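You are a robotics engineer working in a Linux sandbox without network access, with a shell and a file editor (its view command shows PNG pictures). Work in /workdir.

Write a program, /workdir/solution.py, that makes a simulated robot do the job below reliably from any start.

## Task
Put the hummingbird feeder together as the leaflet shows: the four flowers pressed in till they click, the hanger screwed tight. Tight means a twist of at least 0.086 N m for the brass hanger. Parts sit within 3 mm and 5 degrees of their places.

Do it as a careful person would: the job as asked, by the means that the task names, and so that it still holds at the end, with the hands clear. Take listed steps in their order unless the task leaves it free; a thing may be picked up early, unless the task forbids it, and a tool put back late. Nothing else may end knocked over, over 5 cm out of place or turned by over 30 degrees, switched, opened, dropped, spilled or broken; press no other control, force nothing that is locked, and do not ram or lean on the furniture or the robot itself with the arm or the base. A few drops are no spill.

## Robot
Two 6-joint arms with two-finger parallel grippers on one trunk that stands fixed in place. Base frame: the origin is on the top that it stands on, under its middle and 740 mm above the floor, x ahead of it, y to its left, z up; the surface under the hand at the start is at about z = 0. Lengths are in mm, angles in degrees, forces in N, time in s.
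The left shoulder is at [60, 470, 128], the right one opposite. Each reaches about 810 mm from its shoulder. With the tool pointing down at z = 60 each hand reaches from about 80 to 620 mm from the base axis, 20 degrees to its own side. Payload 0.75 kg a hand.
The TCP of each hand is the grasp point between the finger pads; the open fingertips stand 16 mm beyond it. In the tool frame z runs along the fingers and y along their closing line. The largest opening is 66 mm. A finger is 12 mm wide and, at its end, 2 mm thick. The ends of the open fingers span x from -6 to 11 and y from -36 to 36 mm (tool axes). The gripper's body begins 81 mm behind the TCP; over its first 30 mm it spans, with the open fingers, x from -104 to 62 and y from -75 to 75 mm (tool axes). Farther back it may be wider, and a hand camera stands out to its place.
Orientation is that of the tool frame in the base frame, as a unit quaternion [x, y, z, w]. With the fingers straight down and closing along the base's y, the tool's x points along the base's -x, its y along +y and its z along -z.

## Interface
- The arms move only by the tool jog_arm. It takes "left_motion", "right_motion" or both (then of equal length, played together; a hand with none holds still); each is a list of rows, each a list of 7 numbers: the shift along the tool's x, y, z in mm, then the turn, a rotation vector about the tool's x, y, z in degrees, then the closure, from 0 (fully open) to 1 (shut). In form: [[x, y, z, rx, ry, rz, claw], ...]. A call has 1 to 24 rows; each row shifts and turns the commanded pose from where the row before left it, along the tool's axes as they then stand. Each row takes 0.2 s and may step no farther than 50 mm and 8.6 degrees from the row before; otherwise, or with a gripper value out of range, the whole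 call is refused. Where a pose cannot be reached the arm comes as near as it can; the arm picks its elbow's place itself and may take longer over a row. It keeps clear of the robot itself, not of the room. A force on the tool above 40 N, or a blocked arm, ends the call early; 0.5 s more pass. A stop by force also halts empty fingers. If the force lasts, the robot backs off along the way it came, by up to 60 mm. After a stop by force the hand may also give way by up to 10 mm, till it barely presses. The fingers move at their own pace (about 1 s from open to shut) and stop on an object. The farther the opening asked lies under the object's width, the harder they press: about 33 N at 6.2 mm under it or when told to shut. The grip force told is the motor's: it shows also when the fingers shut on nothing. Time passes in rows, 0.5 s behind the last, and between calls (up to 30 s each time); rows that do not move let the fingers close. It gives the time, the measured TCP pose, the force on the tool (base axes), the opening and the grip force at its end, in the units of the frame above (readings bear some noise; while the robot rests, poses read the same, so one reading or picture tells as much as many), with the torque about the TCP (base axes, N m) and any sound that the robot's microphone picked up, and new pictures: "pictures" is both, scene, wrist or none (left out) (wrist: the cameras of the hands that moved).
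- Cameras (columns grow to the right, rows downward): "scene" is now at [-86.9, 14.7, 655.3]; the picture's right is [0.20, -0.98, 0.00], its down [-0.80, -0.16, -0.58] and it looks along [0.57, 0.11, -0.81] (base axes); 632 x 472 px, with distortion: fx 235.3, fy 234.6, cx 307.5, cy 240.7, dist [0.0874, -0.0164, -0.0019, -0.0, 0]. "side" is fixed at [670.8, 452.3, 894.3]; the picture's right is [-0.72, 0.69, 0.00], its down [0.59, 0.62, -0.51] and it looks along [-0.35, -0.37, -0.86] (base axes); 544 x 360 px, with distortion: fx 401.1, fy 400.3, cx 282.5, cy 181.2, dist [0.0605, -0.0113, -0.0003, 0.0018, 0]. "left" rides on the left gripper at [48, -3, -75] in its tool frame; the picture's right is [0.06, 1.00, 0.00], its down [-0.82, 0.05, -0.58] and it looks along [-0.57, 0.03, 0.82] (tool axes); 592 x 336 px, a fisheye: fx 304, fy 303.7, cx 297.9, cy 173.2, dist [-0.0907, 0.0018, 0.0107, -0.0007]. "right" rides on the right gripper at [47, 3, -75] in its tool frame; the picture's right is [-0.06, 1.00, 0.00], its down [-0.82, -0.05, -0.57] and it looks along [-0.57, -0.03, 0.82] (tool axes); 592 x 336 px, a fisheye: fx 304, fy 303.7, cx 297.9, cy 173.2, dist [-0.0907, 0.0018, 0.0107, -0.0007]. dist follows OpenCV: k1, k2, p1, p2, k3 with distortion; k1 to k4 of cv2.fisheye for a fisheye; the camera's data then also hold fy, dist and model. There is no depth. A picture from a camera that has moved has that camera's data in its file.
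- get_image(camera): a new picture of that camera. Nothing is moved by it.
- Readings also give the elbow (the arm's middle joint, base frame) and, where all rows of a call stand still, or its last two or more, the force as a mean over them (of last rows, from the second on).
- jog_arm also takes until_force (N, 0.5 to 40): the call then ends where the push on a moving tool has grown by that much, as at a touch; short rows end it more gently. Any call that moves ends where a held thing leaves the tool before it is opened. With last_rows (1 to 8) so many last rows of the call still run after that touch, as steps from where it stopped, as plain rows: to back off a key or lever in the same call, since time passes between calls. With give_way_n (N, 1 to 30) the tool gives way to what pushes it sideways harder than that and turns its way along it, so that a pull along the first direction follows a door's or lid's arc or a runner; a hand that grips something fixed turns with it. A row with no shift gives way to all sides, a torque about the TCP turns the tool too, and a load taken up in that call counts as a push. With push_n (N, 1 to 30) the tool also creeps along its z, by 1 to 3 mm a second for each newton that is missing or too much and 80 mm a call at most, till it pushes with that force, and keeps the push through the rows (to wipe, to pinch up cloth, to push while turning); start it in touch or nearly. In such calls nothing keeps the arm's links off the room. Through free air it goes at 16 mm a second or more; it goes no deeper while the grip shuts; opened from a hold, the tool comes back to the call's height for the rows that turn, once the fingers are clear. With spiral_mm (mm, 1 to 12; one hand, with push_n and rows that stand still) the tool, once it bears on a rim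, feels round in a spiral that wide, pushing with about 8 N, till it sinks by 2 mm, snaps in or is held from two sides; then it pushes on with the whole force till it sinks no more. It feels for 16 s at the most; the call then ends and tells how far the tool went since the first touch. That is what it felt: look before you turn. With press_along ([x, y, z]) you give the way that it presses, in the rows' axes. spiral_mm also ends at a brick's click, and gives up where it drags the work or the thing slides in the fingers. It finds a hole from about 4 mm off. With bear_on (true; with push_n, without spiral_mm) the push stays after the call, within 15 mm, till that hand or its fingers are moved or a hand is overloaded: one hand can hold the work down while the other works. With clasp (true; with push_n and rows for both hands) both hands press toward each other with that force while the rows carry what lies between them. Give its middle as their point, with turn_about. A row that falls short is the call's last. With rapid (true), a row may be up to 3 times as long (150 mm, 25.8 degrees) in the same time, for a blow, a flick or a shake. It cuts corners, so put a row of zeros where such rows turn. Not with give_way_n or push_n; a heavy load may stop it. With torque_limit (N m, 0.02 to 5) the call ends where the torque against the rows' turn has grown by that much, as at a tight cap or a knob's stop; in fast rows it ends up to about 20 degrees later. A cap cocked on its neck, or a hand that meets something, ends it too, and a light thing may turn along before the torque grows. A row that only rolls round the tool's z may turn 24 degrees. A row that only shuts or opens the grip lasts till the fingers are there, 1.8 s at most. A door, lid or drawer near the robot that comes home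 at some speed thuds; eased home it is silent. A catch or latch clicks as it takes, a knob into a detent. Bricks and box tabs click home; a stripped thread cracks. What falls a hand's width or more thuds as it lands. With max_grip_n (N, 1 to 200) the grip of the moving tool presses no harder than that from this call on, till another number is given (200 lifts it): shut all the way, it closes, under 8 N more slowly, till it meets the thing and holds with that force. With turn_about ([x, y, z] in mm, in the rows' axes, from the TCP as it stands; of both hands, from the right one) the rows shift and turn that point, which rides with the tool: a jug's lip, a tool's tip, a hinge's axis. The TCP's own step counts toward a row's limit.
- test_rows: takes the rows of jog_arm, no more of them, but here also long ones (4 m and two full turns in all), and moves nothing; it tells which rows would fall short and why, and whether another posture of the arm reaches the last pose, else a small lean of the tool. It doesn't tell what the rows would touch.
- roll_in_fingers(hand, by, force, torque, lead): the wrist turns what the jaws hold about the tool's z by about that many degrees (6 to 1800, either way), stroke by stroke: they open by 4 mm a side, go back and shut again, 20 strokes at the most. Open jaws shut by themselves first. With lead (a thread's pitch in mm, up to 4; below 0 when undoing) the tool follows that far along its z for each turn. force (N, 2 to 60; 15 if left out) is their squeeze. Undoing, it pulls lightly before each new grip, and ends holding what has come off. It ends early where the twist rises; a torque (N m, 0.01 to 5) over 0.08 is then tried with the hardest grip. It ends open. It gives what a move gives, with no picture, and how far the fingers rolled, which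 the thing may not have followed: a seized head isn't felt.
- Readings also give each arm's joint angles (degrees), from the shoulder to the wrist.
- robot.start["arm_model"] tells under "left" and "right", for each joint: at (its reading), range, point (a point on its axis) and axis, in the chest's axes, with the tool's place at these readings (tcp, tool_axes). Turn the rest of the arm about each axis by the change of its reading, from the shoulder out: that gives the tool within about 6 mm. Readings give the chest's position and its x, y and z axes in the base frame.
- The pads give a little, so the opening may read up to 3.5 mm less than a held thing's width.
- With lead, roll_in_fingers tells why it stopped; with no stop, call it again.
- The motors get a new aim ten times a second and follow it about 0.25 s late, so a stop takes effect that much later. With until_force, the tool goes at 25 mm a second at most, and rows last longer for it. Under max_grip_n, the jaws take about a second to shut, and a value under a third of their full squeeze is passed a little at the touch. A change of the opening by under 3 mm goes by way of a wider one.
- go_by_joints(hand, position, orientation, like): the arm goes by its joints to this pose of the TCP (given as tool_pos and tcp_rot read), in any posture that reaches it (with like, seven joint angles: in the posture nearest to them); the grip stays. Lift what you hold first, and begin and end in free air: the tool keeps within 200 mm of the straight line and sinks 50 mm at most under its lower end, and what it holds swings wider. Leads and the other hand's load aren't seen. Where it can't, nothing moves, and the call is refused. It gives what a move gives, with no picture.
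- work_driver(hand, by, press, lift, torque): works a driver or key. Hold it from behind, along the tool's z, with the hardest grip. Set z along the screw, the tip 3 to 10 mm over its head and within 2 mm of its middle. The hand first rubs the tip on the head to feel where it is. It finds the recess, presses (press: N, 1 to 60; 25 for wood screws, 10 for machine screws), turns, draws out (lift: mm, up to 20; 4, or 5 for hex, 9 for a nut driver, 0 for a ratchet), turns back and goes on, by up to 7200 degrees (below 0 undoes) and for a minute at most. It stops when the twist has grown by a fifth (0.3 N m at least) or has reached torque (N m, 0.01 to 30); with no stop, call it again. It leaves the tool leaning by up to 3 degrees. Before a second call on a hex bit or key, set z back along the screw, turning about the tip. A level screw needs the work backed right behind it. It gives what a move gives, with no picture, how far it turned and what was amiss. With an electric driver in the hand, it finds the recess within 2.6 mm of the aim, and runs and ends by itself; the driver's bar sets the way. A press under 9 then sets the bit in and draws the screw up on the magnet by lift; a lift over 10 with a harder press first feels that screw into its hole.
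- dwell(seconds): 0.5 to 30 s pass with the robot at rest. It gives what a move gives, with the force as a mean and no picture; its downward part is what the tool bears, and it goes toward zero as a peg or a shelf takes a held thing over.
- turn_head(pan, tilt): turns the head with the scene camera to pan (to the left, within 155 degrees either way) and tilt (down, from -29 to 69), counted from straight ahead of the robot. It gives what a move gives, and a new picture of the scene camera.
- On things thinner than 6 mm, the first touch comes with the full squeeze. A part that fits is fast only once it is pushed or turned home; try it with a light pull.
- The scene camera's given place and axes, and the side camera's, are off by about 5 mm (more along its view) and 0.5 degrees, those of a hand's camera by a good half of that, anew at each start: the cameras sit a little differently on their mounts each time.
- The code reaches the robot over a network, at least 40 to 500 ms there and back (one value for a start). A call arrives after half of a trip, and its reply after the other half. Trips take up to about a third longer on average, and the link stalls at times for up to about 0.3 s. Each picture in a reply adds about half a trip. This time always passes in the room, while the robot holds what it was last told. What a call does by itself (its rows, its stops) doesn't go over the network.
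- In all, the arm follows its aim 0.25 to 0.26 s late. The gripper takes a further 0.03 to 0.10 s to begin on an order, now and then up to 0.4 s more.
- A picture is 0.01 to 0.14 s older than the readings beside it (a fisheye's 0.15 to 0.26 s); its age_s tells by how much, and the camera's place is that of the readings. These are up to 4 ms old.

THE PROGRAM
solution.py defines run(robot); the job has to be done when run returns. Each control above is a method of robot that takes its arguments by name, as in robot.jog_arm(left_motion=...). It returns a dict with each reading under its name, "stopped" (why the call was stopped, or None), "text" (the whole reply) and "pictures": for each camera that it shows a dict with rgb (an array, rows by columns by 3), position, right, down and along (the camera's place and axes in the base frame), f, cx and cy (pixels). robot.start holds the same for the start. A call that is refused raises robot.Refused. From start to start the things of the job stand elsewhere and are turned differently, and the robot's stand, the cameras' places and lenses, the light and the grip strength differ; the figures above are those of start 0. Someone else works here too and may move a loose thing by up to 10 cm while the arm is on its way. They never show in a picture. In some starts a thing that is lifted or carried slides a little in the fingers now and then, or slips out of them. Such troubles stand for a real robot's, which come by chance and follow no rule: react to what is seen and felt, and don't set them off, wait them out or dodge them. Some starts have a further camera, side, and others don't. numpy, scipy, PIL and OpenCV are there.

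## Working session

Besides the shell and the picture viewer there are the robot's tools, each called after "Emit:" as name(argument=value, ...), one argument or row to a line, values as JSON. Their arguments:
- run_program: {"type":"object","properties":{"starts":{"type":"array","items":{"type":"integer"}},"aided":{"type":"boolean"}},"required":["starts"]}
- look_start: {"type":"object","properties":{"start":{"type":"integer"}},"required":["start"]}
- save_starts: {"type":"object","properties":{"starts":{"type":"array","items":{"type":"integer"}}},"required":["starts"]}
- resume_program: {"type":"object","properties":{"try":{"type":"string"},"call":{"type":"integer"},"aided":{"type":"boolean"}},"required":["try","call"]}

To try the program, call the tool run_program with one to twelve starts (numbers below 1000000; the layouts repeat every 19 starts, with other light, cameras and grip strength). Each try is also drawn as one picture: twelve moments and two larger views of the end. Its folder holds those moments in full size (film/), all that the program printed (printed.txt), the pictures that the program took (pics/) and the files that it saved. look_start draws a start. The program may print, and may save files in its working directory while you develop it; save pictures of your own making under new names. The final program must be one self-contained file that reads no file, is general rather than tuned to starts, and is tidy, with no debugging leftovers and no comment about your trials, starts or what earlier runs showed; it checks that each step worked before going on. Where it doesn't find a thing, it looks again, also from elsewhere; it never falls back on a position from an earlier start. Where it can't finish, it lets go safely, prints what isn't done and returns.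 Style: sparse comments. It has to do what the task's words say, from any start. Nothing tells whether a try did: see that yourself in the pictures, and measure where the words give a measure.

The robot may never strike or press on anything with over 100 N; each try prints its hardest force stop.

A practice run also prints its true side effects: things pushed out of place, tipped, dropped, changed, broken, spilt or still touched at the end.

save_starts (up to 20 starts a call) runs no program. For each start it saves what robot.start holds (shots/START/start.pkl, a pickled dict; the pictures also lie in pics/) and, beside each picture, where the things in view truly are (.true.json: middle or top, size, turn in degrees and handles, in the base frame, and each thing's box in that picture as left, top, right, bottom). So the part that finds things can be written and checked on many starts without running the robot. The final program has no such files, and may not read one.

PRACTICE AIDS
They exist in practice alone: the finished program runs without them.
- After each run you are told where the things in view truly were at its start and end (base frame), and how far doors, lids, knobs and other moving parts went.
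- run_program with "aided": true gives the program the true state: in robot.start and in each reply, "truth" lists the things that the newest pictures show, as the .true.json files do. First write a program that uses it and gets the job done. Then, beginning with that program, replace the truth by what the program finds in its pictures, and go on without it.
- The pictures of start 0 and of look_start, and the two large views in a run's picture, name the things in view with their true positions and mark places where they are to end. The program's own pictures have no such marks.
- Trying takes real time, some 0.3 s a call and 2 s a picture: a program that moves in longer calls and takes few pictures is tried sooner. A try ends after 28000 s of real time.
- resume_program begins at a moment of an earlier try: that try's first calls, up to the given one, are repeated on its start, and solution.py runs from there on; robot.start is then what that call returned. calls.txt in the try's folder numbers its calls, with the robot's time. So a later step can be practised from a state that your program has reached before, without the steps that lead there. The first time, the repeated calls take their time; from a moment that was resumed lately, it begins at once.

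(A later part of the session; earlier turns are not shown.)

```bash
cd /workdir; n=$(grep -n "close_on right flower<549" runs/019_start3016/notes.txt | head -1 | cut -d: -f1); sed -n "$((n-12)),$((n+5))p" runs/019_start3016/notes.txt | cut -c1-200; n=$(grep -n "has not clicked" runs/019_start3016/notes.txt | head -1 | cut -d: -f1); sed -n "$((n-10)),$((n+45))p" runs/019_start3016/notes.txt | cut -c1-250
```

```text
[137 200s p54]  basin_spot -> [210.  70.   0.] 55.61 56.68
[137 200s p54]  plan -> 1 (grip22 20) <175.9 104.3 23.0 y0 t0.0> <176.0 104.3 53.0 y-135 t160.0> True
[137 200s p54]  reach_for right flower<548.4 -36.9 -0.1 y49 t0.3> grip22 <548.4 -36.9 29.9 y-146 t160.0>
[138 206s p54]   travel -> right <531.3 -48.3 86.3 y-146 t160.0> err [-1.6  0.8  7.6  0.5 -0.5 -0.1] [44.7 48.3 42.7 -7.  67.4 13. ]
[139 206s p55]   locate -> p55 flower fit<549.5 -38.5 1.7 y49 t0.2> 0.97/69
[140 208s p55]   line -> right <543.4 -42.7 52.4 y-146 t160.0> err [ 2.6 -1.7 -2.3  0.2 -0.2 -0. ] F [-4.2 -3.5  0.4]
[141 208s p56]   locate -> p56 flower fit<549.0 -38.6 1.8 y49 t0.7> 0.97/93
[142 210s p56]   line -> right <549.3 -38.4 31.9 y-146 t160.0> err [ 0.6 -2.8 -2.7 -0.   0.1  0.1] F [-10.5 -11.5   0.2]
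[143 210s p57]   locate -> p57 flower fit<549.3 -38.3 1.6 y49 t0.3> 0.89/102
[144 211s p57]   line -> right <549.5 -38.2 31.7 y-146 t160.0> err [ 0.8 -3.  -3.  -0.3  0.4 -0.5] F [-11.  -12.3  -0.5]
[145 213s p57]   line -> right <549.5 -38.2 31.7 y-146 t160.0> err [ 2.1 -0.2  2.1  0.1 -0.5 -0.1] F [ 7.6  6.7 -2.3]
[146 214s p57]   line -> right <549.5 -38.2 31.7 y-146 t160.0> err [-2.9 -3.4 -8.5 -1.   0.5  0. ] F [-1.2 -1.4  1.1]
[146 214s p57]  close_on right flower<549.3 -38.3 1.6 y49 t0.3>
[147 215s p57]   open -> right 0 24.10
[147 215s p57]  lift right
[148 217s p57]   line -> right <545.3 -42.6 43.5 y-146 t161.5> err [-1.8 -0.4 -2.2 -0.5  0.6  0.3] F [-0.5 -0.3 -4.6]
[149 217s p58]  check_hold -> p58 flower fit<546.6 -39.9 20.1 y49 t3.0> 0.86/68 in hand <2.3 1.0 21.5 y165 t159.5> w 24.10
[149 217s p58]  plan -> 1 (grip22 20) <175.9 104.3 23.0 y0 t0.0> <176.0 104.3 53.0 y-135 t160.0> True
[162 234s p64]    measure -> flower<177.2 105.5 29.7 y58 t0.4> cover<210.4 71.1 19.6 y-44 t0.0> rel <-47.8 1.3 10.1 y102 t0.4> (true [178. 106.  42.] -139.00 2 (29.00 54.00) err [-0.5  0.   0. ]) (true [211.  71.  34.] -44.00 0 (20.00 48.00) err [-0.
[163 236s p64]   line -> right <173.2 101.3 45.2 y-135 t160.0> err [ 1.   1.1  7.4  0.3 -0.2 -0.2] F [-0.5 -2.3  8.1]
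[164 237s p64]   press -> right 9 <174.1 101.9 52.2 y-137 t160.9> F [1.5 1.4 6.9] 1
[165 238s p64]   press -> right 12 <172.3 99.9 52.2 y-138 t162.6> F [ 1.3 -4.3  9.4] 1
[166 240s p64]   press -> right 15 <172.3 99.0 52.4 y-140 t164.1> F [ 3.5  2.6 13.9] 1
[167 241s p64]   press -> right 18 <171.6 97.4 52.7 y-142 t165.8> F [ 2.7 -2.1 14.4] 1
[167 241s p64]   let_go right
[168 243s p64]    press -> right 2 <171.6 96.6 53.1 y-142 t166.0> F [0.3 4.5 0.6] 1
[169 244s p64]    open -> right 46 46.00
[170 246s p64]    line -> right <164.6 87.9 97.3 y-142 t166.1> err [ 0.1 -0.3  0.5 -0.1 -0.1  0.2] F [ 0.5  0.6 -3. ]
[170 246s p64]   SETBACK the flower has not clicked
[170 246s p64] recover left
[170 246s p64] recover right
[170 246s p64] advance flower
[170 246s p64]  survey flower
[171 250s p64]   travel -> left <300.1 469.8 228.0 y180 t180.0> err [-0.4 -1.4  1.3  0.1  0.1  0. ] [ -1.3 -22.1 112.3   3.4  90.1  -0.7]
[172 256s p64]   travel -> right <300.1 -470.2 228.0 y180 t180.0> err [ 0.4 -1.6  2.3  0.2 -0.  -0. ] [  1.2 -22.  111.6  -3.5  89.1   2.6]
[173 257s p65]  make_fast flower<176.2 104.6 23.0 y57 t0.3> .. <2 poses>
[173 257s p65]   reach_for left flower<176.2 104.6 23.0 y57 t0.3> grip23 <179.7 103.4 62.0 y162 t180.0>
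[174 261s p65]    travel -> left <179.7 103.4 122.0 y162 t180.0> err [ 1.8 -1.6 -2.5 -0.1  0.2 -0. ] [-72.6   9.  100.2   3.1  71.  -54.2]
[175 261s p66]    locate -> p66 flower fit<174.0 89.7 27.0 y33 t0.9> 1.00/71
[176 263s p66]    line -> left <177.4 88.9 87.9 y162 t180.0> err [ 0.1  0.5  0.6 -0.  -0.2 -0.1] F [ 0.  -1.3  3. ]
[177 263s p67]    locate -> p67 flower fit<173.8 89.7 26.5 y33 t0.3> 1.00/68
[178 264s p67]    line -> left <177.3 88.7 65.5 y162 t180.0> err [-0.5 -0.8  0.5  0.  -0.2  0.1] F [ 0.8 -0.6  1.9]
[179 266s p67]   press -> left 9 <174.8 88.8 64.1 y163 t179.6> F [-0.3  0.9  2.4] 0
[180 267s p67]    >> heard: snap
[180 267s p67]   press -> left 12 <173.9 88.9 62.9 y163 t179.2> F [ 0.7 -2.4  8. ] 1
[180 267s p67]   let_go left
[181 268s p67]    open -> left 10 8.60
[182 270s p67]    line -> left <174.5 88.6 107.8 y163 t179.2> err [ 0.5  0.   1.4  0.1  0.4 -0.1] F [-0.9 -0.7 -3.1]
[183 274s p67]   travel -> right <188.8 -91.5 166.8 y-86 t150.0> err [-0.9  2.2  1.6 -0.   0.   0.2] [ 66.2  -5.8 113.6  15.8  45.9 -36.3]
[183 274s p67]   accept left flower<173.8 89.7 26.5 y33 t0.3>
[185 274s p69]     locate -> p68 cover fit<209.0 57.2 19.4 y-46 t1.2> 0.98/379
[185 274s p69]     locate -> p68 flower fit<173.8 71.7 25.1 y27 t4.5> 0.19/12
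[185 274s p69]     locate -> p69 cover fit<209.8 59.2 19.8 y-45 t0.4> 0.88/315
[185 274s p69]     locate -> p69 flower fit<176.0 83.8 28.2 y30 t2.9> 0.80/33
[185 274s p69]    measure -> flower<175.1 87.9 24.8 y30 t1.9> cover<209.2 58.2 19.6 y-44 t0.0> rel <-45.1 -2.3 5.2 y74 t1.9> (true [176.  93.  35.] -165.00 0 (23.00 47.00) err [-0.3 -4.4  2.1]) (true [210.  59.  34.] -44.00 0 (20.00 48.00) err [-0.8 
[185 274s p69] advance flower
[185 274s p69]  survey flower
[186 279s p69]   travel -> right <300.1 -470.2 228.0 y180 t180.0> err [-0.4 -0.4  1.6  0.2 -0.2  0.1] [  1.5 -22.3 112.   -3.5  88.8   2.8]
[187 283s p69]   travel -> left <300.1 469.8 228.0 y180 t180.0> err [ 0.6 -0.4 -2.3 -0.   0.1  0.2] [ -1.  -21.9 112.8   3.3  89.4  -0.5]
[188 284s p70]  basin_spot -> [210.  70.   0.] 55.61 44.01
[188 284s p70]  plan -> 1 (grip22 0) <243.6 24.9 23.0 y0 t0.0> <243.6 27.9 52.5 y-90 t180.0> True
[188 284s p70]  reach_for right flower<474.5 -293.5 0.5 y35 t0.8> grip22 <477.5 -292.2 30.0 y-160 t180.0>
[189 287s p70]   travel -> right <477.5 -292.2 90.0 y-160 t180.0> err [-1.5  0.2  0.2  0.  -0.  -0. ] [24.9 22.5 85.9 -3.7 70.4  6.3]
[190 287s p71]   locate -> p71 flower fit<474.0 -293.7 2.1 y35 t0.8> 0.97/72
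[191 290s p71]   line -> right <477.0 -292.5 53.6 y-160 t180.0> err [-0.   0.1 -1.3  0.  -0.1  0.1] F [1.1 1.3 2.5]
[192 290s p72]   locate -> p72 flower fit<474.3 -293.7 2.4 y35 t0.6> 0.92/87
[193 291s p72]   line -> right <477.3 -292.5 31.9 y-160 t180.0> err [ 1.   0.3 -0.8 -0.1 -0.1 -0. ] F [1.5 0.7 2.9]
[194 291s p73]   locate -> p73 flower fit<474.2 -293.5 2.2 y35 t1.2> 0.96/110
[194 291s p73]  close_on right flower<474.2 -293.5 2.2 y35 t1.2>
[195 293s p73]   open -> right 0 26.40
[195 293s p73]  lift right
[196 294s p73]   line -> right <478.4 -293.2 50.8 y-160 t179.9> err [ 0.3  0.1 -1.7 -0.2  0.4 -0.2] F [-0.7  0.6 -4. ]
[197 294s p74]  check_hold -> p74 flower fit<474.7 -294.3 20.8 y35 t1.1> 0.97/78 in hand <4.0 0.3 28.3 y165 t179.1> w 26.40
[197 294s p74]  plan -> 1 (grip22 0) <243.6 24.9 23.0 y0 t0.0> <243.6 27.9 52.5 y-90 t180.0> True
```

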